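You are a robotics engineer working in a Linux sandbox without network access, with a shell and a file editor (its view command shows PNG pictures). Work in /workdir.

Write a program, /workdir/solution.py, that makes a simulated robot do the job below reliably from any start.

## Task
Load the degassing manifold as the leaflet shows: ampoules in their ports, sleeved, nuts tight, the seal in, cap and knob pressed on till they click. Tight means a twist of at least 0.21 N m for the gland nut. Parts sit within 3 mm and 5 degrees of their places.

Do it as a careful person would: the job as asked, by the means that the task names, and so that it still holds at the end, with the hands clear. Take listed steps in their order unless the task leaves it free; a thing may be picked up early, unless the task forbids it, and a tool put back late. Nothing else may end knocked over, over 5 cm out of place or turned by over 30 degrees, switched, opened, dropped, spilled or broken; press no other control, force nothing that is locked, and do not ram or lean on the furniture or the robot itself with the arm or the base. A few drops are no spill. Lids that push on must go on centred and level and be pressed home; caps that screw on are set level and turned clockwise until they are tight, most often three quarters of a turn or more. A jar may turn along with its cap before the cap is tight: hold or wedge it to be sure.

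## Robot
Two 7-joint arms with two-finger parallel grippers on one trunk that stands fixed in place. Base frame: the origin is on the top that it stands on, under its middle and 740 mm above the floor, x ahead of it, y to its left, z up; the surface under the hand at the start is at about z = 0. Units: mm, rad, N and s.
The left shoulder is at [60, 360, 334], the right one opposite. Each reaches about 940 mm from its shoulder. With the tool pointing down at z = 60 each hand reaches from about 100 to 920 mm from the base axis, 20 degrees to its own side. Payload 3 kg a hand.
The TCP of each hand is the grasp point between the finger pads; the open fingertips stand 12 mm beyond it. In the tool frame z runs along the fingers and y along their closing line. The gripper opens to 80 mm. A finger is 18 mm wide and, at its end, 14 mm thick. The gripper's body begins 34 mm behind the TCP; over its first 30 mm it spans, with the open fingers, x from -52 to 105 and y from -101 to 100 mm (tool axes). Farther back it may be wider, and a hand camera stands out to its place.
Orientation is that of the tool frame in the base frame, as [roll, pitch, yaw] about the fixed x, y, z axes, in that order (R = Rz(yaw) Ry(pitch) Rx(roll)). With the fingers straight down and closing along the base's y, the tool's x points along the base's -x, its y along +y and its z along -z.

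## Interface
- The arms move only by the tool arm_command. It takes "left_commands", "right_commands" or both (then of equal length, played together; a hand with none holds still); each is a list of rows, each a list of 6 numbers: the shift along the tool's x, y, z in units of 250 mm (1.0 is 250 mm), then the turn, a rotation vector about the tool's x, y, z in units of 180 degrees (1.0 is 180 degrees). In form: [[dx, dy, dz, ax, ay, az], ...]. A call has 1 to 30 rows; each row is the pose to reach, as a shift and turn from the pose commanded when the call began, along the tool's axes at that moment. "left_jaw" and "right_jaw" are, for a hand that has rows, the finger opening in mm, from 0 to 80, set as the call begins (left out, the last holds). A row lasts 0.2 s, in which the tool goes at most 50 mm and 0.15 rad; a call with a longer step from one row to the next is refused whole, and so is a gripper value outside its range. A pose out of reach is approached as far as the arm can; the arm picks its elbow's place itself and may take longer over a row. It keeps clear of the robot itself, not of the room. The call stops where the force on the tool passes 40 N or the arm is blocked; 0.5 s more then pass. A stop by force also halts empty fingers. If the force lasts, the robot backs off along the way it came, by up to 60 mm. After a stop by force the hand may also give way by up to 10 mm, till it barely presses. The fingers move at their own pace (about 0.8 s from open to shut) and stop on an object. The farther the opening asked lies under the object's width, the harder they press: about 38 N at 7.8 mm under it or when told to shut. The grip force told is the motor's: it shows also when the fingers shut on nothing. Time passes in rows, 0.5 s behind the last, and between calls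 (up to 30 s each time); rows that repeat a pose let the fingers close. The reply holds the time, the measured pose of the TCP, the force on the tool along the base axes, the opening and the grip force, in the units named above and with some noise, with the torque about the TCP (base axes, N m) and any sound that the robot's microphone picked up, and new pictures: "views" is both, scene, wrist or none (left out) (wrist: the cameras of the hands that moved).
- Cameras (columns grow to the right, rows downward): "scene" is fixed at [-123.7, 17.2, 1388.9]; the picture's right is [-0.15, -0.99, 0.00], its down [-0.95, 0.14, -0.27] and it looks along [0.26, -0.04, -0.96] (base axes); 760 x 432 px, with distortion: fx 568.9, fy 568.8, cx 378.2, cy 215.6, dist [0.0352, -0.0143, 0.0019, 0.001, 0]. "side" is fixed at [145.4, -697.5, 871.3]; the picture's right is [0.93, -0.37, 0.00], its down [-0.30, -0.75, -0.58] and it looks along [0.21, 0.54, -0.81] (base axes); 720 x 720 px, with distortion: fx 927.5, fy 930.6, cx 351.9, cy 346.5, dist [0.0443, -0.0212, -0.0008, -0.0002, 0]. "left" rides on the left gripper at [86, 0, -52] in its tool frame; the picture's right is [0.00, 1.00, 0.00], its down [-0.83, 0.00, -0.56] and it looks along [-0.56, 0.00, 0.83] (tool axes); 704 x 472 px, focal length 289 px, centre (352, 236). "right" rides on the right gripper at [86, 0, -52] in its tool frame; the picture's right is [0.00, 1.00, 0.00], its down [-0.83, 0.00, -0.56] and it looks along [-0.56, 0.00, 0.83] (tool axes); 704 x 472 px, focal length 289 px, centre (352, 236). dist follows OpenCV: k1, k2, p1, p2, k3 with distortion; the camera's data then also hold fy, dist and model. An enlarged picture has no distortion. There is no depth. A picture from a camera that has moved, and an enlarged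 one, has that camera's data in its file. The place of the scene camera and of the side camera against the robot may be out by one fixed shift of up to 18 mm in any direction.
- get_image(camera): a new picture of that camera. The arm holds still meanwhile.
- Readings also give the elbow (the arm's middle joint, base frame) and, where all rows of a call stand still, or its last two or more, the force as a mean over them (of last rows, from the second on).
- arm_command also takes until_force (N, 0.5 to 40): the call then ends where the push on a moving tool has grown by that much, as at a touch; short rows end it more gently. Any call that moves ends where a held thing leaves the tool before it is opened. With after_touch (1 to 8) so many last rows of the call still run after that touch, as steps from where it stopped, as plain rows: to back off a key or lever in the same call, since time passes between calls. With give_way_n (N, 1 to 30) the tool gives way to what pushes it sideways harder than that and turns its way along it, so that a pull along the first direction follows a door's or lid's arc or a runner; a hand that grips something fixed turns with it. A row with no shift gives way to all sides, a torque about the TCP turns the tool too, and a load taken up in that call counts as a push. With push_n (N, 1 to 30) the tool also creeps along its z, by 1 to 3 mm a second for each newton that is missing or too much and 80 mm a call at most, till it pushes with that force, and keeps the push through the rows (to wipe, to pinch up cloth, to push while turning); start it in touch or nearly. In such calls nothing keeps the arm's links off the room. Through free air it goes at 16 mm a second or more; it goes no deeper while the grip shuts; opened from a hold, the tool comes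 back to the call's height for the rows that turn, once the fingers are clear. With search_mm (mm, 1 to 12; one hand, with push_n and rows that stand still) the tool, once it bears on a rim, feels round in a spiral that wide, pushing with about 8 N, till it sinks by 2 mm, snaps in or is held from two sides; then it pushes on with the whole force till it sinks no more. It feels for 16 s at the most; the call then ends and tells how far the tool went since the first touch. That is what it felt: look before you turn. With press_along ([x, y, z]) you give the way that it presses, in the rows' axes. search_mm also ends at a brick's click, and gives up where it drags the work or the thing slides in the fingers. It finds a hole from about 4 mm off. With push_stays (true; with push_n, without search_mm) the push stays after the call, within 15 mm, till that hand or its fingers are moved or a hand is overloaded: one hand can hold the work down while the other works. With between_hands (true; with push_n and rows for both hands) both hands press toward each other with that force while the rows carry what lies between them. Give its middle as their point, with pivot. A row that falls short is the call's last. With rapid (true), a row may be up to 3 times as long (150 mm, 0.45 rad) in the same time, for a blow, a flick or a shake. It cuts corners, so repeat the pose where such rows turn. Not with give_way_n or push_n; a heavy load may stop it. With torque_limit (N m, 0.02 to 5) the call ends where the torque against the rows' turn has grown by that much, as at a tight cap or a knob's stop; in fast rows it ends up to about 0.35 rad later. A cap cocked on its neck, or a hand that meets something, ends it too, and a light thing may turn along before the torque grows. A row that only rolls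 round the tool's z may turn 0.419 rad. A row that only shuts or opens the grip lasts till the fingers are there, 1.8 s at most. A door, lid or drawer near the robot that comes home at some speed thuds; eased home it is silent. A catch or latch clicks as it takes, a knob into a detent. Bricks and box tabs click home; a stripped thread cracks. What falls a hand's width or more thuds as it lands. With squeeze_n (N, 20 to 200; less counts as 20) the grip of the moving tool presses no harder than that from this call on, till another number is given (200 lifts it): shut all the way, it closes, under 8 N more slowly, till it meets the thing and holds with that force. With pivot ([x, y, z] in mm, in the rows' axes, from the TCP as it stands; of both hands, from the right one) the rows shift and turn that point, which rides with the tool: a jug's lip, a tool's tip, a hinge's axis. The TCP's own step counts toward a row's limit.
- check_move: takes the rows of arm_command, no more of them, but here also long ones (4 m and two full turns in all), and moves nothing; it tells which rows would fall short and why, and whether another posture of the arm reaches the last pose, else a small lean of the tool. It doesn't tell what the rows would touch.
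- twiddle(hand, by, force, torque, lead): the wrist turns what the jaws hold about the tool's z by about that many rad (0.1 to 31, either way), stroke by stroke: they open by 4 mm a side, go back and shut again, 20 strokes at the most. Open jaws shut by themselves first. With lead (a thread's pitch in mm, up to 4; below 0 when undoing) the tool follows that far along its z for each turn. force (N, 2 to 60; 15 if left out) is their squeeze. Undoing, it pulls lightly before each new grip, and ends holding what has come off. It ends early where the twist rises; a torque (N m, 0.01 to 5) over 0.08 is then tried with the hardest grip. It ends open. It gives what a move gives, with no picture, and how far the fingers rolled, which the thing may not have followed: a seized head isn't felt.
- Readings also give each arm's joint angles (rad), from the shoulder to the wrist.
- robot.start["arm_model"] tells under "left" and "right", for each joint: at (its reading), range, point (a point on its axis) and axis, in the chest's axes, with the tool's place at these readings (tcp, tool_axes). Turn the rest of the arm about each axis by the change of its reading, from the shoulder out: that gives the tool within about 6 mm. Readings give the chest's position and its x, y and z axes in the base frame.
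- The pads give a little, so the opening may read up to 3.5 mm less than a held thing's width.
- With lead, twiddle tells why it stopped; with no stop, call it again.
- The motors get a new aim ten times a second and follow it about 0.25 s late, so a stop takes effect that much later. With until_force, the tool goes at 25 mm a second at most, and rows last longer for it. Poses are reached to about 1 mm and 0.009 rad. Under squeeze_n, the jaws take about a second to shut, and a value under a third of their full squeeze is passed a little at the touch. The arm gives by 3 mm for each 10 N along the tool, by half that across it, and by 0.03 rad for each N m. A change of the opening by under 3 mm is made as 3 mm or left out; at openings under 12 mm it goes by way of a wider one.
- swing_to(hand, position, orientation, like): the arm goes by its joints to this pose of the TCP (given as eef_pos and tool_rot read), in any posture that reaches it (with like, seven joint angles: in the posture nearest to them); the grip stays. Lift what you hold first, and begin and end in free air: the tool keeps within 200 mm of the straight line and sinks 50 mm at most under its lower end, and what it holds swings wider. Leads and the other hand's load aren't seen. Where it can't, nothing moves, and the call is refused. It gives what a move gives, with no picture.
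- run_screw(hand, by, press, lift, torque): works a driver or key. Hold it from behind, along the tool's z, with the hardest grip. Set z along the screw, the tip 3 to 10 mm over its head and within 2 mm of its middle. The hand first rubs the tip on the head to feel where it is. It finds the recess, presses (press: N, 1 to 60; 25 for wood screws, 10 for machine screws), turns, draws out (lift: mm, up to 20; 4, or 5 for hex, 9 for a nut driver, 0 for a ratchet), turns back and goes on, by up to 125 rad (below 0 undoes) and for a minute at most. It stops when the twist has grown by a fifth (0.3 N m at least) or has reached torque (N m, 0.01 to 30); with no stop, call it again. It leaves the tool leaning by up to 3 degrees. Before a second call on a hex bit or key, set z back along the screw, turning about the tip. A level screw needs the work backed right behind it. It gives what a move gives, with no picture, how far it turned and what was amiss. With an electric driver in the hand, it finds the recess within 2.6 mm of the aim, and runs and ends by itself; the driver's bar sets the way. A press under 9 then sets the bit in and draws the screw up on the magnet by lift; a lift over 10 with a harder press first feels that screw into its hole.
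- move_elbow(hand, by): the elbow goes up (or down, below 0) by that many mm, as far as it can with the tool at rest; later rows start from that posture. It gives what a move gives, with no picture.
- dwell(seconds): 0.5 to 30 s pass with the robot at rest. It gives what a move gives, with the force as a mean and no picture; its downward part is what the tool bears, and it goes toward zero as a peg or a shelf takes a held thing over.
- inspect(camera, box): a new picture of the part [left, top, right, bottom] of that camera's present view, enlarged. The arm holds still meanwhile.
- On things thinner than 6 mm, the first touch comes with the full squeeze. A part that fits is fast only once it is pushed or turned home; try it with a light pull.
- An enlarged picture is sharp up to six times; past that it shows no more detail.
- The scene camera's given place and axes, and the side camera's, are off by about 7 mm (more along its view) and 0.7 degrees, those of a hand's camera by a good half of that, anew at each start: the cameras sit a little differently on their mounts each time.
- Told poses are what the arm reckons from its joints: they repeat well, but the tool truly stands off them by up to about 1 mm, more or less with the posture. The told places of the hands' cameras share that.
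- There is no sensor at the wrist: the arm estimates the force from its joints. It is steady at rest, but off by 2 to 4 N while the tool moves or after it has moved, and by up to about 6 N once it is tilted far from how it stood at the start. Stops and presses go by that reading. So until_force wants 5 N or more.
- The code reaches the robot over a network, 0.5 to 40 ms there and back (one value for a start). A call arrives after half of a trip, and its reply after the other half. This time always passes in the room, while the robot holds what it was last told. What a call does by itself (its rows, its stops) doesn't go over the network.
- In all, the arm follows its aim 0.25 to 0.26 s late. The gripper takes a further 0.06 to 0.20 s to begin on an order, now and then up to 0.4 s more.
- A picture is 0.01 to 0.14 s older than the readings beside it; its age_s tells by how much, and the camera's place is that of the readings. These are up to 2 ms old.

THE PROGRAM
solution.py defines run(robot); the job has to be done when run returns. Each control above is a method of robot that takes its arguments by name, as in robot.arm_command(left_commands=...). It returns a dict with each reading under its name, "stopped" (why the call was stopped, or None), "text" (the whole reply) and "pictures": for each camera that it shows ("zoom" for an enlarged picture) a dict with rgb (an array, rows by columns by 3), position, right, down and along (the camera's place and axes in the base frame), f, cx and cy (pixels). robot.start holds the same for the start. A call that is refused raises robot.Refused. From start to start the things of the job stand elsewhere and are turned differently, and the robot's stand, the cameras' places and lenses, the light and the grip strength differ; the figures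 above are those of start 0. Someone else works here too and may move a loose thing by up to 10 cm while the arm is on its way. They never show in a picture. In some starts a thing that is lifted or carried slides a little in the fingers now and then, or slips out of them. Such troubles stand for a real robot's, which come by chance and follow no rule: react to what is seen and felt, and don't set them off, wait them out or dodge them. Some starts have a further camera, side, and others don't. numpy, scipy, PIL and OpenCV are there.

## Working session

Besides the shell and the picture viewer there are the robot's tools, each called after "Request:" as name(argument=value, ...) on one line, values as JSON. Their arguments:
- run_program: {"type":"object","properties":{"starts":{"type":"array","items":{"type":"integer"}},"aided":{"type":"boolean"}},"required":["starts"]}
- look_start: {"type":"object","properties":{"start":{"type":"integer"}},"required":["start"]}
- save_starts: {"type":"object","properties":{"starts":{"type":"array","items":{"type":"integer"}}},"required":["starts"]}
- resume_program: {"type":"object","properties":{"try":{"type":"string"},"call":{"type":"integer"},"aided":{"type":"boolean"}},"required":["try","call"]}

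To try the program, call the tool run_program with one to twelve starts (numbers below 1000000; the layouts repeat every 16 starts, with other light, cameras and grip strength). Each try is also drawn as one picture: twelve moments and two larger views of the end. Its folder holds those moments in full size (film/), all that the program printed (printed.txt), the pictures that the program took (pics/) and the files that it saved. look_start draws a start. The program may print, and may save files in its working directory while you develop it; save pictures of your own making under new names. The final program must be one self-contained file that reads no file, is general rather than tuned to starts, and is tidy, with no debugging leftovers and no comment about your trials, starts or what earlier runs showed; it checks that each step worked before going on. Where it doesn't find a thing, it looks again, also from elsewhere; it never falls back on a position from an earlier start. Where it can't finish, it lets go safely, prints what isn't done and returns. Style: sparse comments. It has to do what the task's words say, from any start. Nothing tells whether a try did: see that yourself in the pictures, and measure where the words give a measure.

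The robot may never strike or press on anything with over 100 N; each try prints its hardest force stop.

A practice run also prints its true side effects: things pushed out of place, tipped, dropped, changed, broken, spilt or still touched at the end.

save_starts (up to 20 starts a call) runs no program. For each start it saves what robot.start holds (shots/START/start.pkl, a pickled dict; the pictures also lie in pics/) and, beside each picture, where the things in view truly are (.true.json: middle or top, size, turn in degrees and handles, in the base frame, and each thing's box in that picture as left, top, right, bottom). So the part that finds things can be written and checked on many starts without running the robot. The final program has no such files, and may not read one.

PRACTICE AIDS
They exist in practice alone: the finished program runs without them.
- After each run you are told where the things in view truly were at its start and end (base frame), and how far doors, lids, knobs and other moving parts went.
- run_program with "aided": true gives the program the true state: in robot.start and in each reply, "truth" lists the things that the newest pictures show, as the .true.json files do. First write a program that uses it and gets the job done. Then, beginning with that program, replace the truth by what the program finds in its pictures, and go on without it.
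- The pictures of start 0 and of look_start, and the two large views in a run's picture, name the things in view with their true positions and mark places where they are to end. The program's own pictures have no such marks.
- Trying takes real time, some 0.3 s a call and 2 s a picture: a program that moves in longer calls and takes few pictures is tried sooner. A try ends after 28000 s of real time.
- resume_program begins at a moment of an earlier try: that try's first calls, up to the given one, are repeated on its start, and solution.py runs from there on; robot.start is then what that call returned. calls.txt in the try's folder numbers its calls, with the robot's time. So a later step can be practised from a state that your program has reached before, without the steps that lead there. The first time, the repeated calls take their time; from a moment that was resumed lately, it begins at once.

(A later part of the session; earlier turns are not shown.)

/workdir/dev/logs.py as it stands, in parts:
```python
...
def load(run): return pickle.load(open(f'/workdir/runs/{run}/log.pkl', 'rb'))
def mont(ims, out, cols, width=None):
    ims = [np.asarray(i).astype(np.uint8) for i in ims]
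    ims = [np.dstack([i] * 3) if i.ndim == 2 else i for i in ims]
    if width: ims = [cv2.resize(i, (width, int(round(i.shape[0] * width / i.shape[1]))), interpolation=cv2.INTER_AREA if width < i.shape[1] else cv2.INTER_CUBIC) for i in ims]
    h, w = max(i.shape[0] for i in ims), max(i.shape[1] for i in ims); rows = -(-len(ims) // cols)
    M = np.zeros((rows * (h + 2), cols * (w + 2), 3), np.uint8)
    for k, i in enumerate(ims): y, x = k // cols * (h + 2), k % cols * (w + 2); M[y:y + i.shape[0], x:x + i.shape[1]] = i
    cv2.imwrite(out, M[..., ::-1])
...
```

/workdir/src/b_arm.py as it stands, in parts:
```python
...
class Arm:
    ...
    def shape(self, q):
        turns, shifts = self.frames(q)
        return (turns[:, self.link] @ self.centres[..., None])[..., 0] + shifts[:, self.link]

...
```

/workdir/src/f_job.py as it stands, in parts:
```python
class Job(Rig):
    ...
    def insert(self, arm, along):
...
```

```bash
cd /workdir && cat src/e_rig.py
```

```text
class Rig:
    """The robot's moves and pictures, among the things known to stand on the bench."""

    YAWS = np.arange(24) * np.pi / 12

    def __init__(self, robot):
        self.robot = robot
        self.arms = [Arm(robot.start, side) for side in ("left", "right")]
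        self.planner = Planner(self.arms)
        self.bench = Bench()
        self.shunned = []
        self.working = None

    def call(self, name, **arguments):
        reply = getattr(self.robot, name)(**arguments)
        for arm in self.arms:
            arm.read(reply)
        return reply

    def look(self, arm, points=None):
        """A picture from the hand, enlarged on the given points."""
        if points is None:
            return View(self.robot.get_image(camera=arm.side)["pictures"][arm.side], arm)
        sample = self.robot.start["pictures"][arm.side]
        size = np.array(np.shape(sample["rgb"])[1::-1])
        tcp, axes = arm.pose
        local = ((points - tcp) @ axes - CAMERA_PLACE) @ CAMERA_AXES.T
        pixels = np.clip(sample["f"] * local[:, :2] / np.maximum(local[:, 2:], 1) + size / 2, 0, size)
        low, high = pixels.min(0), pixels.max(0)
        half = size / 2 * np.clip(((high - low) / size).max(), 0.2, 1)
        middle = np.clip((low + high) / 2, half, size - half)
        box = [int(round(v)) for v in (*(middle - half), *(middle + half))]
        return View(self.robot.inspect(camera=arm.side, box=box)["pictures"]["zoom"], arm)

    def play(self, arm, rows, end, **options):
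        """Runs rows that lead to the pose end. Only a touch that was asked for may stop them."""
        reply = self.call("arm_command", **{f"{arm.side}_commands": np.array(rows).tolist()}, **options)
        short = "out of reach" in reply["text"]
        guided = any(name in options for name in ("until_force", "torque_limit", "push_n"))
        arm.aim = arm.pose if reply["stopped"] or short or "push_n" in options else end
        self.check_grip(arm)
        if short or (reply["stopped"] and not guided):
            self.shunned.append(arm.q)
            raise Mishap(f"the {arm.side} arm was held up")
        return reply

    def slide(self, arm, position, axes=None, step=30, rest=0, **options):
        start, start_axes = arm.aim
        axes = start_axes if axes is None else axes
        shift, turn = (position - start) @ start_axes, Rotation.from_matrix(start_axes.T @ axes).as_rotvec()
        count = int(np.clip(np.ceil(max(np.linalg.norm(shift) / step, np.linalg.norm(turn) / 0.12)), 1, 30 - rest))
        share = np.minimum(np.arange(1, count + rest + 1) / count, 1)
        return self.play(arm, np.outer(share, np.r_[shift / 250, turn / np.pi]), (position, axes), **options)

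    def roll(self, arm, angle, step=0.41, rest=0, **options):
        """Turns the tool about its own axis; with the fingers down, a positive angle is clockwise."""
        count = max(1, int(np.ceil(abs(angle) / step)))
        share = np.minimum(np.arange(1, count + rest + 1) / count, 1)
        end = arm.aim[0], arm.aim[1] @ spin(angle * UP)
        return self.play(arm, np.outer(share, [0, 0, 0, 0, 0, angle / np.pi]), end, **options)

    def jaws(self, arm, opening, **options):
        arm.held = None
        return self.play(arm, np.zeros((1, 6)), arm.aim, **{f"{arm.side}_jaw": float(opening)}, **options)

    def grip(self, arm, kind, squeeze):
        """Shuts the fingers and tells whether they hold something as wide as that kind of part."""
        self.jaws(arm, 0, squeeze_n=squeeze)
        for _ in range(3):
            before = arm.width
            self.play(arm, np.zeros((1, 6)), arm.aim)
            if abs(arm.width - before) < 0.8:
                break
        return -3.5 < arm.width - 2 * KINDS[kind].radius < 2

    def check_grip(self, arm):
        if arm.held and arm.width < 2 * KINDS[arm.held.kind].radius - 5:
            arm.held = None
            raise Mishap("the part slipped out of the fingers")

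    def outline(self, arm, opening=None):
        """Points on the hand and on what it holds."""
        points = hand_points(arm.width if opening is None else opening)
        if not arm.held:
            return points
        kind = KINDS[arm.held.kind]
        body = np.vstack([ring(kind.radius, z, count=10) for z in (0, kind.height / 2)])
        return np.vstack([points, body @ arm.held_axes.T + arm.held_foot])

    def plans(self, arm, corners, axes, points, spared=(), unusual=False):
        """Plans for straight moves from corner to corner, each given once or for each orientation."""
        corners = [np.broadcast_to(corner, (len(axes), 3)) for corner in corners]
        legs = [np.linspace(a, b, 2 + int(np.linalg.norm(b - a, axis=1).max() / 30))[1:] for a, b in zip(corners, corners[1:])]
        path = np.vstack([corners[:1]] + legs)
        plans = self.planner.options(arm, path, axes, points, self.bench.things(), spared, unusual)
        return [p for p in plans if all(abs(p.q - q).max() > 0.6 for q in self.shunned)]

    def travel(self, plan):
        arm, refused = plan.arm, []
        if self.working not in (None, arm):
            self.park(self.working)
        self.working = arm
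        for _ in range(16):
            for q in self.planner.way(arm, plan.q, self.outline(arm), self.bench.things(), refused):
                if not self.swing(arm, q):
                    leg = np.r_[arm.q, q]
                    shares = (0.6, 0.35, 0.8) if abs(q - arm.q).max() > 0.3 else ()
                    if not any(self.swing(arm, arm.q + share * (q - arm.q)) for share in shares):
                        refused.append(leg)
                    break
            else:
                return
        self.shunned.append(plan.q)
        raise Mishap(f"the {arm.side} arm cannot get there")

    def swing(self, arm, q):
        """Goes to a posture, and tells whether the robot took the order."""
        position, axes = (v[0] for v in arm.forward(q[None]))
        try:
            reply = self.call("swing_to", hand=arm.side, position=position.tolist(), like=q.tolist(),
                              orientation=Rotation.from_matrix(axes).as_euler("xyz").tolist())
        except self.robot.Refused:
            return False
        arm.aim = arm.pose if reply["stopped"] else (position, axes)
        self.check_grip(arm)
        if reply["stopped"]:
            raise Mishap(f"the {arm.side} arm was held up")
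        return True

    def park(self, arm):
        self.working = arm
        self.travel(arm.parking)
        self.working = None

    def roll_range(self, arm, opening, spared=()):
        """How far the tool can turn back and on about its axis where it stands."""
        position, axes = arm.aim
        things = self.bench.things()
        others = [b for b in things if b not in spared]
        limits = []
        for step in (-0.1, 0.1):
            turned = axes @ spin(np.outer(np.arange(1, 56) * step, UP))
            q = arm.q + np.outer(np.arange(1, 56) * step * np.sign(arm.axes[6] @ arm.tool[:, 2]), np.eye(7)[6])
            room = self.planner.hand_room(np.tile(position, (55, 1)), turned, hand_points(opening), others, 1)
            free = (room > 0) & (self.planner.arm_room(arm, q, things) > -3)
            free &= np.minimum(q[:, 6] - arm.low[6], arm.high[6] - q[:, 6]) > 0.5
            free[:np.argmax(free[:8])] = True
            limits.append(step * np.argmin(np.r_[free, False]))
        return limits
```

```bash
cd /workdir && cat src/f_job.py
```

```text
class Job(Rig):
    HOVER = 55

    def do(self):
        self.survey()
        self.clear_corners()
        steps = [("ampoule", along, colour) for along, colour in zip(PORTS, LEAFLET_COLOURS)]
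        steps += [(kind, along, None) for kind in ("sleeve", "nut") for along in PORTS]
        steps += [("seal", GAUGE, None), ("cap", GAUGE, None), ("knob", VENT, None)]
        for step in steps:
            self.load(*step)
        self.park(self.working)

    def hover(self, arm, points, yaws=None, lean=0.0):
        """Takes the hand to whichever of the points is easiest."""
        yaws = self.YAWS if yaws is None else yaws
        axes = np.tile(tool_axes(np.asarray(yaws, float), lean), (len(points), 1, 1))
        positions = np.repeat(points, len(yaws), 0)
        plans = self.plans(arm, [positions], axes, self.outline(arm))
        if not plans:
            raise Mishap("there is no place to look from")
        self.travel(plans[0])
        self.slide(arm, arm.aim[0], rest=1)

    def survey(self):
        for arm in self.arms:
            self.slide(arm, np.r_[arm.aim[0][:2], 410], step=45)
        views = []
        for arm in self.arms:
            self.hover(arm, [[330, 200 * arm.sign, 420]], [0], 0.4)
            views.append(self.look(arm))
        self.find_fixtures(views)
        for arm in self.arms[::-1]:
            self.calibrate(arm)
            x, y, _ = self.bench.manifold
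            self.hover(arm, grid([x - 20, x + 20, x + 60], y + arm.sign * np.array([100, 170]), [340]), [0], 0.35)
            for near, far in ((20, x + 30), (x - 30, x + 280)):
                self.find_parts(self.look(arm, grid([near, far], y + arm.sign * np.array([-40, 470]), [0])))

    def calibrate(self, arm):
        for reach in (60, 120, 180):
            try:
                self.hover(arm, placed(grid([0, 30], np.linspace(-reach, reach, 5), [150]), self.bench.manifold), self.YAWS[::3])
                break
            except Mishap:
                continue
        back, on = self.roll_range(arm, arm.width)
        views = []
        for angle in (back, (on - back) / 2, (on - back) / 2):
            self.roll(arm, angle, rest=2)
            views.append(self.look(arm))
        self.fit_mount(arm, views)

    def opening(self, part, axes):
        return 2 * KINDS[part.kind].radius + (16 if axes[2, 2] < -0.65 else 28)

    def pick_plans(self, arm, part, lean=0.0, unusual=False):
        """Plans to come down on a part. A leaning hand goes as low as it can, and may grip a little short."""
        if lean:
            axes = tool_axes(np.tile(np.arange(48) * np.pi / 24, 2), lean)
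            lowest = (hand_points(0) @ axes[0].T)[:, 2].min()
            short = np.repeat(6 * abs(np.sin(lean)) + np.array([0, 2.5]), 48)[:, None]
            grasp = part.foot + (1.5 - lowest) * UP - short * level(axes[:, :, 2])
        else:
            axes, grasp = tool_axes(self.YAWS), part.foot + KINDS[part.kind].grip * UP
        points = hand_points(self.opening(part, axes[0]))
        plans = self.plans(arm, (grasp + self.HOVER * UP, grasp), axes, points, [self.bench.prism(part)], unusual)
        offset = lambda plan: np.linalg.norm((plan.position - part.foot)[:2])
        return sorted((p._replace(cost=p.cost + 0.1 * offset(p)) for p in plans), key=lambda p: p.cost)

    def sweep(self, part):
        """Draws a part out of a corner along the bench, with the pad of one finger."""
        radius, length, points = KINDS[part.kind].radius, 65, hand_points(80)
        others = [b for b in self.bench.things() if b != self.bench.prism(part)]
        bases = np.array([arm.shoulder * [1, 1, 0] for arm in self.arms])
        choices = []
        for lean, tilt, side in grid([-0.3, -0.15, 0], [0.2, 0.35], [-1, 1]):
            axes = tool_axes(np.arange(72) * np.pi / 36, lean) @ spin([side * -tilt, 0, 0])
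            along = -side * level(axes[:, :, 1])
            pad = axes @ [-2, 40 * side, 12]
            low = part.foot - (radius + 5) * along - pad * [1, 1, 0] + (1.5 - (points @ axes[0].T)[:, 2].min()) * UP
            track = part.foot + np.linspace(0, length, 6)[:, None] * along[:, None]
            gain = np.linalg.norm(track[:, -1, None] - bases, axis=2).min(1) - np.linalg.norm(part.foot - bases, axis=1).min()
            useful = (gain > 20) & (gap(others, track + 5 * UP, radius) > 6)
            if useful.any():
                axes, low, along = axes[useful], low[useful], along[useful]
                for arm in self.arms:
                    path = (low + self.HOVER * UP, low, low + length * along)
                    plans = self.plans(arm, path, axes, points, [self.bench.prism(part)], True)
                    choices += [(plan.cost + abs(lean) + tilt, plan, side) for plan in plans[:1]]
        if not choices:
            raise Mishap(f"the {part.kind} is out of reach")
        _, plan, side = min(choices, key=lambda choice: choice[0])
        self.note("sweep", part, plan, side)
        above = self.approach(plan, part, 80)
        if above is not None and self.lower(plan.arm, above):
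            shift = -side * length * level(plan.axes[:, 1])
            self.slide(plan.arm, plan.arm.aim[0] + shift, step=5, until_force=12)
            part.foot = part.foot + shift * (1 - 5 / length)
            self.slide(plan.arm, plan.arm.aim[0] - 4 * unit(shift))
            self.slide(plan.arm, above + shift, plan.axes, rest=1)
            self.locate(self.look(plan.arm), part)

    def place_plans(self, arm, name, along, unusual=False):
        kind = KINDS[name]
        seat = self.bench.place(along, kind.seat + kind.grip)
        above = self.bench.place(along, kind.entry + kind.grip + 26)
        points = hand_points(2 * kind.radius + 10)
        return self.plans(arm, (above, seat), tool_axes(self.YAWS), points, self.bench.at(along), unusual)

    def placers(self, name, along):
        """The arms that can put that kind of part in that place, and at what cost."""
        for unusual in (False, True):
            plans = {arm: self.place_plans(arm, name, along, unusual) for arm in self.arms}
            costs = {arm: found[0].cost for arm, found in plans.items() if found}
            if costs:
                return costs
        raise Mishap("neither arm reaches its place")

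    def load(self, name, along, colour):
        for attempt in range(6):
            try:
                arm = self.fetch(name, colour, self.placers(name, along))
                self.insert(arm, along)
                return
            except Mishap as problem:
                self.note("MISHAP", name, along, problem)
                self.recover()
        raise Mishap(f"the {name} would not go in")

    def fetch(self, name, colour, placers):
        """Takes a part upright in one of those arms, after setting it nearer if need be."""
        for _ in range(4):
            parts = [p for p in self.bench.loose if p.kind == name and p.colour == colour]
            if not parts:
                raise Mishap(f"no {name} is in sight")
            choices = [(plan.cost + cost + (arm is not self.working), plan, part) for part in parts
                       for arm, cost in placers.items() for plan in self.pick_plans(arm, part)[:1]]
            if choices:
                _, plan, part = min(choices, key=lambda choice: choice[0])
                if self.pick(plan, part):
                    return plan.arm
            else:
                self.set_nearer(parts[0], placers)
        raise Mishap(f"the {name} could not be taken")

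    def set_nearer(self, part, takers):
        choices = []
        for lean in (0, 0.3, -0.3, -0.45, 0.6, -0.56, 0.75, 0.85, 0.9, 0.95):
            for arm in self.arms:
                plans = self.pick_plans(arm, part, lean) or self.pick_plans(arm, part, lean, True)
                choices += [(plan.cost + 2 * lean ** 2, plan, lean) for plan in plans[:1]]
            if choices and min(c[0] for c in choices) < 2.5 + 2 * lean ** 2:
                break
        if not choices:
            return self.sweep(part)
        _, plan, lean = min(choices, key=lambda choice: choice[0])
        self.note("nearer", part, plan.arm.side, lean, plan.cost)
        if self.pick(plan, part):
            self.set_down(plan.arm, lean, takers)

    def clear_corners(self):
        """Brings out the parts that no upright hand could take once the manifold is loaded."""
        for _ in range(15):
            self.bench.fitted = [Part("ampoule", self.bench.place(along, 38)) for along in PORTS]
            stuck = [p for p in self.bench.loose if not any(self.pick_plans(arm, p) for arm in self.arms)]
            self.bench.fitted = []
            if not stuck:
                return
            try:
                self.set_nearer(max(stuck, key=lambda p: min(np.linalg.norm(p.foot - a.shoulder) for a in self.arms)), self.arms)
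            except Mishap as problem:
                self.note("MISHAP corner", problem)
                self.recover()

    def set_down(self, arm, lean, takers):
        """Puts the held part on a free spot where one of those arms can take it upright."""
        part = arm.held
        spots = grid(np.arange(120, 561, 20), np.arange(-400, 401, 20), [0])
        spots = spots[gap(self.bench.things(), spots[:, None] + 5 * UP, KINDS[part.kind].radius) > 39]
        strain = lambda a: abs(np.linalg.norm(spots[:, :2] - a.shoulder[:2], axis=1) - 480)
        axes, opening = tool_axes(self.YAWS, lean), 2 * KINDS[part.kind].radius + 16
        for spot in spots[np.argsort(strain(arm) + np.min([strain(a) for a in takers], 0))][:40]:
            there = Part(part.kind, spot, part.colour)
            down = spot - axes @ arm.held_foot
            plans = self.plans(arm, (down + 45 * UP, down + 2 * UP), axes, hand_points(opening))
            if plans and any(self.pick_plans(a, there) for a in takers):
                self.travel(plans[0])
                self.slide(arm, arm.aim[0] - 38 * UP)
                self.slide(arm, arm.aim[0] - 10 * UP, step=1.5, until_force=6)
                self.jaws(arm, opening)
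                self.bench.loose.append(there)
                self.slide(arm, arm.aim[0] + 50 * UP)
                return
        raise Mishap("there is no free spot on the bench")

    def approach(self, plan, part, opening):
        """Goes over the part and looks. Gives the plan's start, set right, or None if the part has been moved."""
        expected = part.foot.copy()
        self.travel(plan)
        self.jaws(plan.arm, opening)
        self.locate(self.look(plan.arm), part)
        if part in self.bench.loose and np.linalg.norm(part.foot - expected) < 6:
            return plan.position + part.foot - expected

    def lower(self, arm, above):
        """Comes down from above; goes back up if the hand meets something on the way."""
        low, axes = above - self.HOVER * UP, arm.aim[1]
        self.slide(arm, low + 30 * UP)
        self.slide(arm, low, step=5, until_force=12)
        self.note("low", arm.pose[0] - low, arm.force)
        if arm.pose[0][2] < low[2] + 2.5:
            return True
        self.slide(arm, above, axes)
        return False

    def pick(self, plan, part):
        arm, opening = plan.arm, self.opening(part, plan.axes)
        above = self.approach(plan, part, opening)
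        if above is None or not self.lower(arm, above):
            return False
        if self.grip(arm, part.kind, KINDS[part.kind].squeeze):
            arm.held, arm.held_axes = part, arm.pose[1].T
            arm.held_foot = (part.foot - arm.pose[0]) @ arm.pose[1] * [1, 0, 1]
            self.bench.loose.remove(part)
        else:
            self.note("MISSED", arm.width)
            self.jaws(arm, opening)
        self.slide(arm, above, plan.axes, step=14)
        return arm.held is not None

    def insert(self, arm, along):
        part = arm.held
        name, kind = part.kind, KINDS[part.kind]
        plans = self.place_plans(arm, name, along) or self.place_plans(arm, name, along, True)
        if not plans:
            raise Mishap("its place is out of reach")
        self.travel(plans[0])
        self.slide(arm, arm.aim[0], rest=1)
        target = self.bench.place(along)
        region = [ring(kind.radius + 8, z) + arm.aim[0] for z in (kind.height - kind.grip + 6, -kind.grip)]
        view = self.look(arm, np.vstack(region + [ring(26, 45) + target]))
        target = self.sight(view, arm, along)
        tcp = lambda z: target + z * UP - arm.aim[1] @ arm.held_foot
        self.slide(arm, tcp(kind.entry + 4), step=12, rest=1)
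        if kind.entry - kind.seat > 25:
            self.slide(arm, tcp(kind.seat + 8), step=4, until_force=8)
        reply = self.slide(arm, tcp(kind.seat - 1 - 0.3 * kind.push), step=1.5, until_force=kind.push)
        foot = arm.pose[0] + arm.pose[1] @ arm.held_foot
        self.note("seated", name, along, np.round(foot - target, 1), arm.force, str(reply["stopped"])[:18], "snap" in reply["text"])
        if foot[2] > kind.seat + 2:
            raise Mishap("it did not go home")
        if name == "nut":
            self.tighten(arm, along)
        self.jaws(arm, 2 * kind.radius + 10)
        part.foot = target + (47 if name == "nut" else kind.seat) * UP
        self.bench.fitted.append(part)
        self.slide(arm, np.r_[arm.aim[0][:2], max(kind.entry, kind.seat + kind.height) + 35])
        self.slide(arm, arm.aim[0], rest=1)
        self.verify(self.look(arm, np.vstack([ring(28, z) + target for z in (40, 105)])), part)

    def tighten(self, arm, along):
        """Turns the nut clockwise, stroke by stroke, until the twist has stopped two strokes in a row."""
        opening, free_run, stops = 2 * KINDS["nut"].radius + 8, 15.0, 0
        arm.held = None
        for _ in range(30):
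            on = self.roll_range(arm, opening, self.bench.at(along))[1]
            if free_run > 1:
                self.roll(arm, min(on, free_run))
                free_run -= on
            else:
                reply = self.roll(arm, min(on, 4.4), step=0.15, torque_limit=0.3)
                stops = stops + 1 if reply["stopped"] else 0
                self.note("stroke", round(on, 2), str(reply["stopped"])[:20], reply[arm.side + "_finger_force"], arm.force, arm.pose[0])
            if stops == 2:
                return
            self.jaws(arm, opening)
            back, on = self.roll_range(arm, opening, self.bench.at(along))
            if on < (1.2 if stops else 3):
                self.roll(arm, max(back, -1.5) if stops else back)
            if not self.grip(arm, "nut", 30 if free_run > 1 else 45):
                raise Mishap("the nut was lost")
        raise Mishap("the nut does not come tight")

    def recover(self):
        arm = self.working
        self.slide(arm, arm.aim[0] + 40 * UP)
        if arm.held:
            self.set_down(arm, 0.0, self.arms)
        self.jaws(arm, 60)
        self.find_parts(self.look(arm))


def run(robot):
    job = Job(robot)
    try:
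        job.do()
    except Mishap as problem:
        print("Not done:", problem)
```

```bash
cd /workdir && cat dev/aided.py dev/logs.py tmp/v1.py
```

```text
import pickle, time, traceback
OUT = open('out.txt', 'w'); LOG = []
np.set_printoptions(precision=2, suppress=True, linewidth=200)
NAMES = {'ampoule': 'ampoule', 'seal sleeve': 'sleeve', 'gland nut': 'nut', 'port seal': 'seal', 'port cap': 'cap', 'vent knob': 'knob'}
def kind_of(t): return next((v for k, v in NAMES.items() if t['name'].endswith(k)), None)
def things(r):
    t = r.get('truth') or []
    return t['things'] if isinstance(t, dict) else t
class Spy:
    def __init__(s, robot): s.r = robot; s.start = robot.start; s.Refused = robot.Refused; s.n = 0; s.t = 0; s.last = None
    def __getattr__(s, name):
        def f(**k):
            s.n += 1
            try: r = getattr(s.r, name)(**k)
            except s.Refused as e:
                print(s.n, 'REFUSED', name, {a: np.round(b, 2) for a, b in k.items() if a in ('position', 'like')}, e, file=OUT, flush=True); raise
            s.t = r.get('time', s.t); s.last = r
            extra = [l for l in r['text'].split('\n') if l and not l.startswith(('left_', 'right_', 'left joints', 'right joints', 'chest', 'time'))]
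            extra = [l[:60] for l in extra if 'by as much as was asked' not in l and 'by the amount asked' not in l]
            if name not in ('get_image', 'inspect') and extra: print(s.n, s.t, name, extra, file=OUT, flush=True)
            return r
        return f
class Dev(Job):
    def note(s, *a): print(s.robot.n, s.robot.t, *a, file=OUT, flush=True)
    def look(s, arm, points=None):
        v = super().look(arm, points); v.truth = things(s.robot.last); v.arm = arm
        import sys
        pic = list(s.robot.last['pictures'].values())[0]
        LOG.append(dict(n=s.robot.n, by=sys._getframe(1).f_code.co_name, pic=pic, side=arm.side, pose=arm.pose, q=arm.q, width=arm.width, truth=v.truth,
                        held=arm.held and (arm.held.kind, arm.held.colour, arm.held_foot.copy(), arm.held_axes.copy()), step=getattr(s, 'step', None), manifold=s.bench.manifold))
        return v
    def load(s, *a):
        s.step = a; s.note('== load', *a, 'cpu', round(time.process_time(), 1)); super().load(*a)
    def swing(s, arm, q):
        ok = super().swing(arm, q); s.note('  swing', ok, arm.side, np.round(arm.aim[0]), q, 'off', abs(q - arm.q).max().round(2)); return ok
    def find_fixtures(s, views):
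        T = [t for v in views for t in v.truth] + things(s.robot.start)
        A = {t['name']: t['centre'] for t in T if 'ampoule' in t['name']}; A = np.array(list(A.values())); assert len(A) == 4
        b = s.bench; b.rack = np.r_[A.mean(0)[:2], 0]; b.manifold = b.rack - [120, 0, 0]
        L = next(t for t in T if 'leaflet' in t['name']); yaw = np.radians(L['yaw'] + 90)
        b.leaflet = np.r_[placed([-96, 0, 0], [*L['centre'][:2], yaw])[:2], yaw]
    def fit_mount(s, arm, views): pass
    def find_parts(s, view):
        for t in view.truth:
            k = kind_of(t)
            if not k or t['foot_top_z'][0] > 5: continue
            p = Part(k, np.r_[t['centre'][:2], 0.0], t['name'].split()[0] if k == 'ampoule' else None)
            if t['tilt'] > 10: s.note('TIPPED', t); continue
            if all(np.linalg.norm(p.foot - o.foot) > 8 for o in s.bench.loose): s.bench.loose.append(p)
    def locate(s, view, part):
        c = [np.r_[t['centre'][:2], 0.0] for t in view.truth if kind_of(t) == part.kind and np.linalg.norm(t['centre'][:2] - part.foot[:2]) < 15]
        if c: part.foot = c[0]
        else:
            s.note('MOVED', part); s.bench.loose.remove(part); s.find_parts(view)
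            s.slide(view.arm, view.arm.aim[0] + 50 * UP, rest=1); s.find_parts(s.look(view.arm))
    def sight(s, view, arm, along):
        c = [t for t in view.truth if kind_of(t) == arm.held.kind and np.linalg.norm(t['centre'] - arm.pose[0]) < 35]
        if c:
            t = c[0]; foot = (np.array(t['centre']) - KINDS[arm.held.kind].height / 2 * UP - arm.pose[0]) @ arm.pose[1]
            s.note('in hand', foot, 'change', foot - arm.held_foot, 'tilt', t['tilt'], 'w', arm.width)
            if np.linalg.norm(foot - arm.held_foot) > 1.5: arm.held_foot = foot
        else: s.note('no truth in hand')
        return s.bench.place(along)
    def verify(s, view, part):
        s.note('verify', [(t['name'], t['centre'], t['tilt'], t['foot_top_z']) for t in view.truth if kind_of(t) == part.kind and np.linalg.norm(t['centre'][:2] - part.foot[:2]) < 25])
def run(robot):
    job = Dev(Spy(robot))
    try: job.do(); job.note('DONE')
    except Exception as e:
        job.note('FAILED', traceback.format_exc()); print('FAILED', repr(e))
    pickle.dump(LOG, open('log.pkl', 'wb'))
import pickle, numpy as np, cv2
def load(run): return pickle.load(open(f'/workdir/runs/{run}/log.pkl', 'rb'))
def mont(ims, out, cols, width=None):
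    ims = [np.asarray(i).astype(np.uint8) for i in ims]
    ims = [np.dstack([i] * 3) if i.ndim == 2 else i for i in ims]
    if width: ims = [cv2.resize(i, (width, int(round(i.shape[0] * width / i.shape[1]))), interpolation=cv2.INTER_AREA if width < i.shape[1] else cv2.INTER_CUBIC) for i in ims]
    h, w = max(i.shape[0] for i in ims), max(i.shape[1] for i in ims); rows = -(-len(ims) // cols)
    M = np.zeros((rows * (h + 2), cols * (w + 2), 3), np.uint8)
    for k, i in enumerate(ims): y, x = k // cols * (h + 2), k % cols * (w + 2); M[y:y + i.shape[0], x:x + i.shape[1]] = i
    cv2.imwrite(out, M[..., ::-1])
RUNS = [f'015_start{s}' for s in (0, 3, 8, 12)] + [f'019_start{s}' for s in (17, 18, 20, 21, 22, 23, 25, 26, 28, 29, 30, 31)]
import runpy, types, sys
sys.path.insert(0, '/workdir/tmp')
np.set_printoptions(precision=2, suppress=True, linewidth=200)
def code():
    import glob
    G = {}; exec(compile(''.join(open(f).read() for f in sorted(glob.glob('/workdir/src/[a-z]_*.py'))), 'sol', 'exec'), G); return {k: v for k, v in G.items() if not k.startswith('__')}
MS = {0:(286,-50),1:(286,150),2:(236,150),3:(336,0),4:(336,0),8:(336,0),11:(336,0),13:(336,0),5:(336,150),6:(336,-100),7:(336,-200),14:(336,-200),9:(286,250),10:(236,200),12:(336,200),15:(336,100)}
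def true_m(run): return np.r_[MS[int(run.split('start')[1]) % 16], 0.0]
def fake(e, cast, mount=None): return types.SimpleNamespace(pose=e['pose'], width=e['width'], cast=cast, mount=np.zeros(6) if mount is None else mount, side=e['side'])
def draw(view, pts, scale=2, im=None, col=(0, 255, 0)):
    if im is None: im = cv2.resize(np.clip(view.rgb, 0, 255).astype(np.uint8), None, fx=scale, fy=scale, interpolation=cv2.INTER_CUBIC)
    for p in (view.project(pts[:, :3]) + 0.5) * scale - 0.5:
        if abs(p).max() < 1e4: cv2.circle(im, tuple(np.int32(np.round(p * 8))), 6, col, -1, cv2.LINE_AA, 3)
    return im
import sys; sys.path.insert(0,'/workdir/dev'); from logs import *; globals().update(code())
import time
ims=[]; OUT={}; rng=np.random.default_rng(0)
for r in RUNS:
    L=load(r)
    for side in ('left','right'):
        cast=colour_cast(next(e for e in L if e['side']==side)['pic'])
        V=[View(e['pic'],fake(e,cast)) for e in L if e['side']==side and e['by']=='calibrate']
        M=true_m(r); prior=vals=np.r_[np.zeros(6),M+rng.normal(0,1,3)*[5,5,0.01]]
        base=np.vstack([frame(50,200,10),frame(20,180,38)]); rims=np.vstack([rim(10.25,54,y,24) for y in PORTS]+[rim(15,58,GAUGE),rim(12,52,VENT)])
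        t=time.time()
        for E,reaches,col in ((frame(50,200,7),(25,15,8,5),'blue'),(base,(4,3,2),None),(np.vstack([base,rims]),(1.5,1,1),None)):
            keep={}
            for v in V:
                v.correct(vals[:6]); e=moved(E,spin(vals[8]*UP),np.r_[vals[6:8],0])
                block=placed(grid([-20,20],[-180,180],[10,38]),vals[6:])
                keep[v]=E[np.where(E[:,2]<20,v.read(v.clear([block]),v.project(e[:,:3])),v.read(v.clear(),v.project(e[:,:3])))>0.9]
            def model(v,x):
                v.correct(x[:6]); return moved(keep[v],spin(x[8]*UP),np.r_[x[6:8],0])
            vals,share=fit_edges(V,model,vals,prior,np.array([4,4,4,.006,.006,.006,10,10,.05]),reaches,col)
        print(r,side,vals[:3],vals[3:6]*1e3,vals[6:8]-M[:2],round(vals[8]*1e3,1),round(share,2),round(time.time()-t,1))
        OUT[r,side]=cast,vals
pickle.dump(OUT,open('/tmp/cal.pkl','wb'))
```

```bash
cd /workdir && cat > tmp/m1.py <<'E'
import sys; sys.path.insert(0,'/workdir/dev'); from logs import *
r=sys.argv[1]; L=load(r)
print([(i,e['by'],e['side'][0],e['step'] and e['step'][0]) for i,e in enumerate(L)][:30])
mont([e['pic']['rgb'] for e in L if e['by']=='survey'],'/workdir/tmp/a.png',2,700)
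for e in L:
    if e['by']=='survey': print(e['side'],e['pose'][0],e['pic']['f'],np.shape(e['pic']['rgb']))
print(L[0]['truth'][:3])
E
python3 tmp/m1.py 019_start20
```

```text
[(0, 'survey', 'l', None), (1, 'survey', 'r', None), (2, 'calibrate', 'r', None), (3, 'calibrate', 'r', None), (4, 'calibrate', 'r', None), (5, 'survey', 'r', None), (6, 'survey', 'r', None), (7, 'calibrate', 'l', None), (8, 'calibrate', 'l', None), (9, 'calibrate', 'l', None), (10, 'survey', 'l', None), (11, 'survey', 'l', None), (12, 'approach', 'r', None), (13, 'approach', 'l', None), (14, 'approach', 'l', None), (15, 'approach', 'l', 'ampoule'), (16, 'insert', 'l', 'ampoule'), (17, 'insert', 'l', 'ampoule'), (18, 'approach', 'l', 'ampoule'), (19, 'insert', 'l', 'ampoule'), (20, 'insert', 'l', 'ampoule'), (21, 'approach', 'l', 'ampoule'), (22, 'insert', 'l', 'ampoule'), (23, 'insert', 'l', 'ampoule'), (24, 'approach', 'l', 'ampoule'), (25, 'insert', 'l', 'ampoule'), (26, 'insert', 'l', 'ampoule'), (27, 'approach', 'r', 'sleeve'), (28, 'insert', 'r', 'sleeve'), (29, 'insert', 'r', 'sleeve')]
left [329.8 200.1 419.9] 289.3 (472, 704, 3)
right [ 330.1 -200.3  419.9] 289.3 (472, 704, 3)
right [ 316.1 -100.5  340. ] 482.4 (472, 704, 3)
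right [ 316.1 -100.5  340. ] 578.5 (472, 704, 3)
left [395.8 170.  340. ] 454.5 (472, 704, 3)
left [395.8 170.  340. ] 550.4 (472, 704, 3)
[{'name': 'green banded ampoule', 'centre': [456.0, -21.0, 32.0], 'size': [12.0, 12.0, 64.0], 'yaw': -90.0, 'tilt': 0, 'foot_top_z': [0.0, 64.0]}, {'name': 'seal sleeve', 'centre': [205.0, -4.0, 6.0], 'size': [21.0, 20.0, 12.0], 'yaw': -144.0, 'tilt': 0, 'foot_top_z': [0.0, 12.0]}, {'name': 'red banded ampoule', 'centre': [456.0, 63.0, 32.0], 'size': [12.0, 12.0, 64.0], 'yaw': -90.0, 'tilt': 0, 'foot_top_z': [0.0, 64.0]}]
```

View /workdir/tmp/a.png

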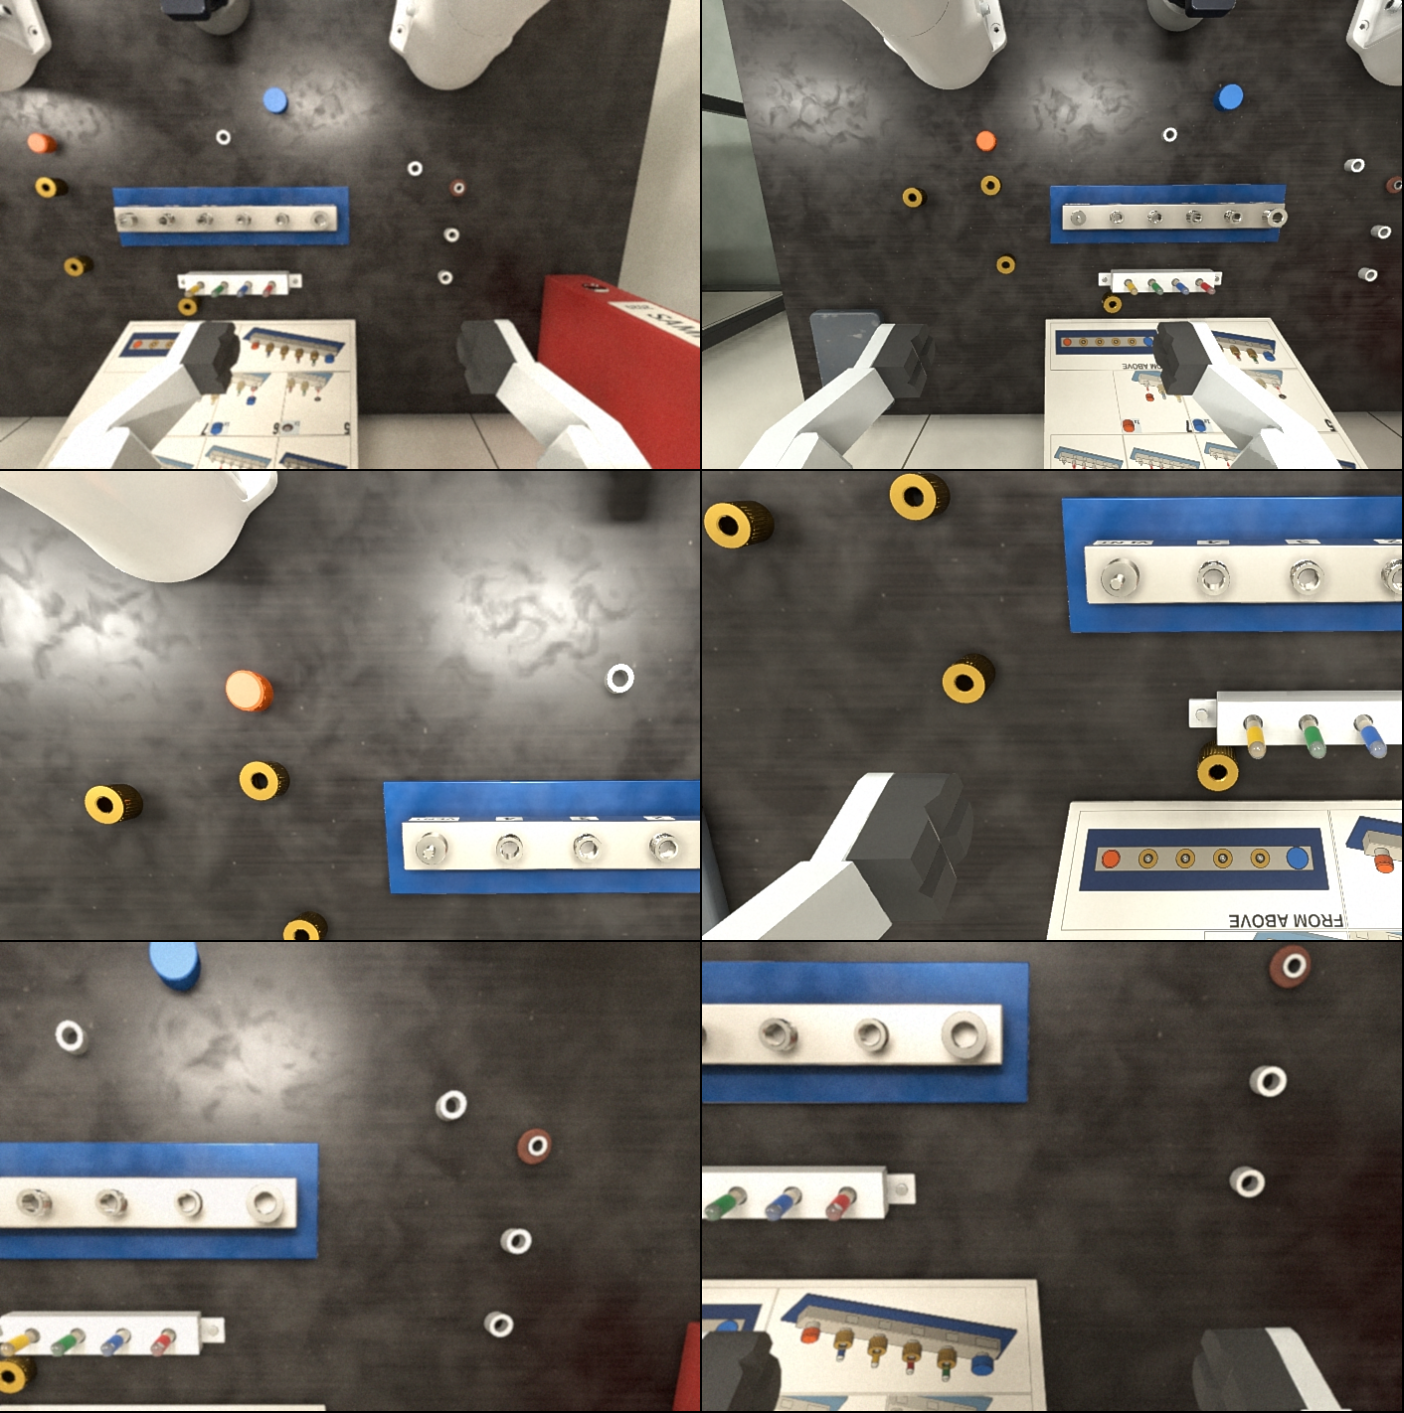

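```bash
cd /workdir && cat > tmp/m2.py <<'E'
import sys; sys.path.insert(0,'/workdir/dev'); from logs import *
r=sys.argv[1]; L=load(r)
seen={}; ims=[]
for k in ('ampoule','sleeve','nut','seal','cap','knob'):
    es=[e for e in L if e['step'] and e['step'][0]==k]
    es=es[-3:]
    ims+=[e['pic']['rgb'] for e in es]
    print(k,[(e['by'],round(e['pic']['f'])) for e in es])
mont(ims,'/workdir/tmp/a.png',3,560)
E
python3 tmp/m2.py 019_start25
```

```text
ampoule [('approach', 289), ('insert', 479), ('insert', 811)]
sleeve [('approach', 289), ('insert', 592), ('insert', 813)]
nut [('approach', 289), ('insert', 522), ('insert', 808)]
seal [('approach', 289), ('insert', 690), ('insert', 610)]
cap [('approach', 289), ('insert', 590), ('insert', 626)]
knob [('approach', 289), ('insert', 612), ('insert', 644)]
```

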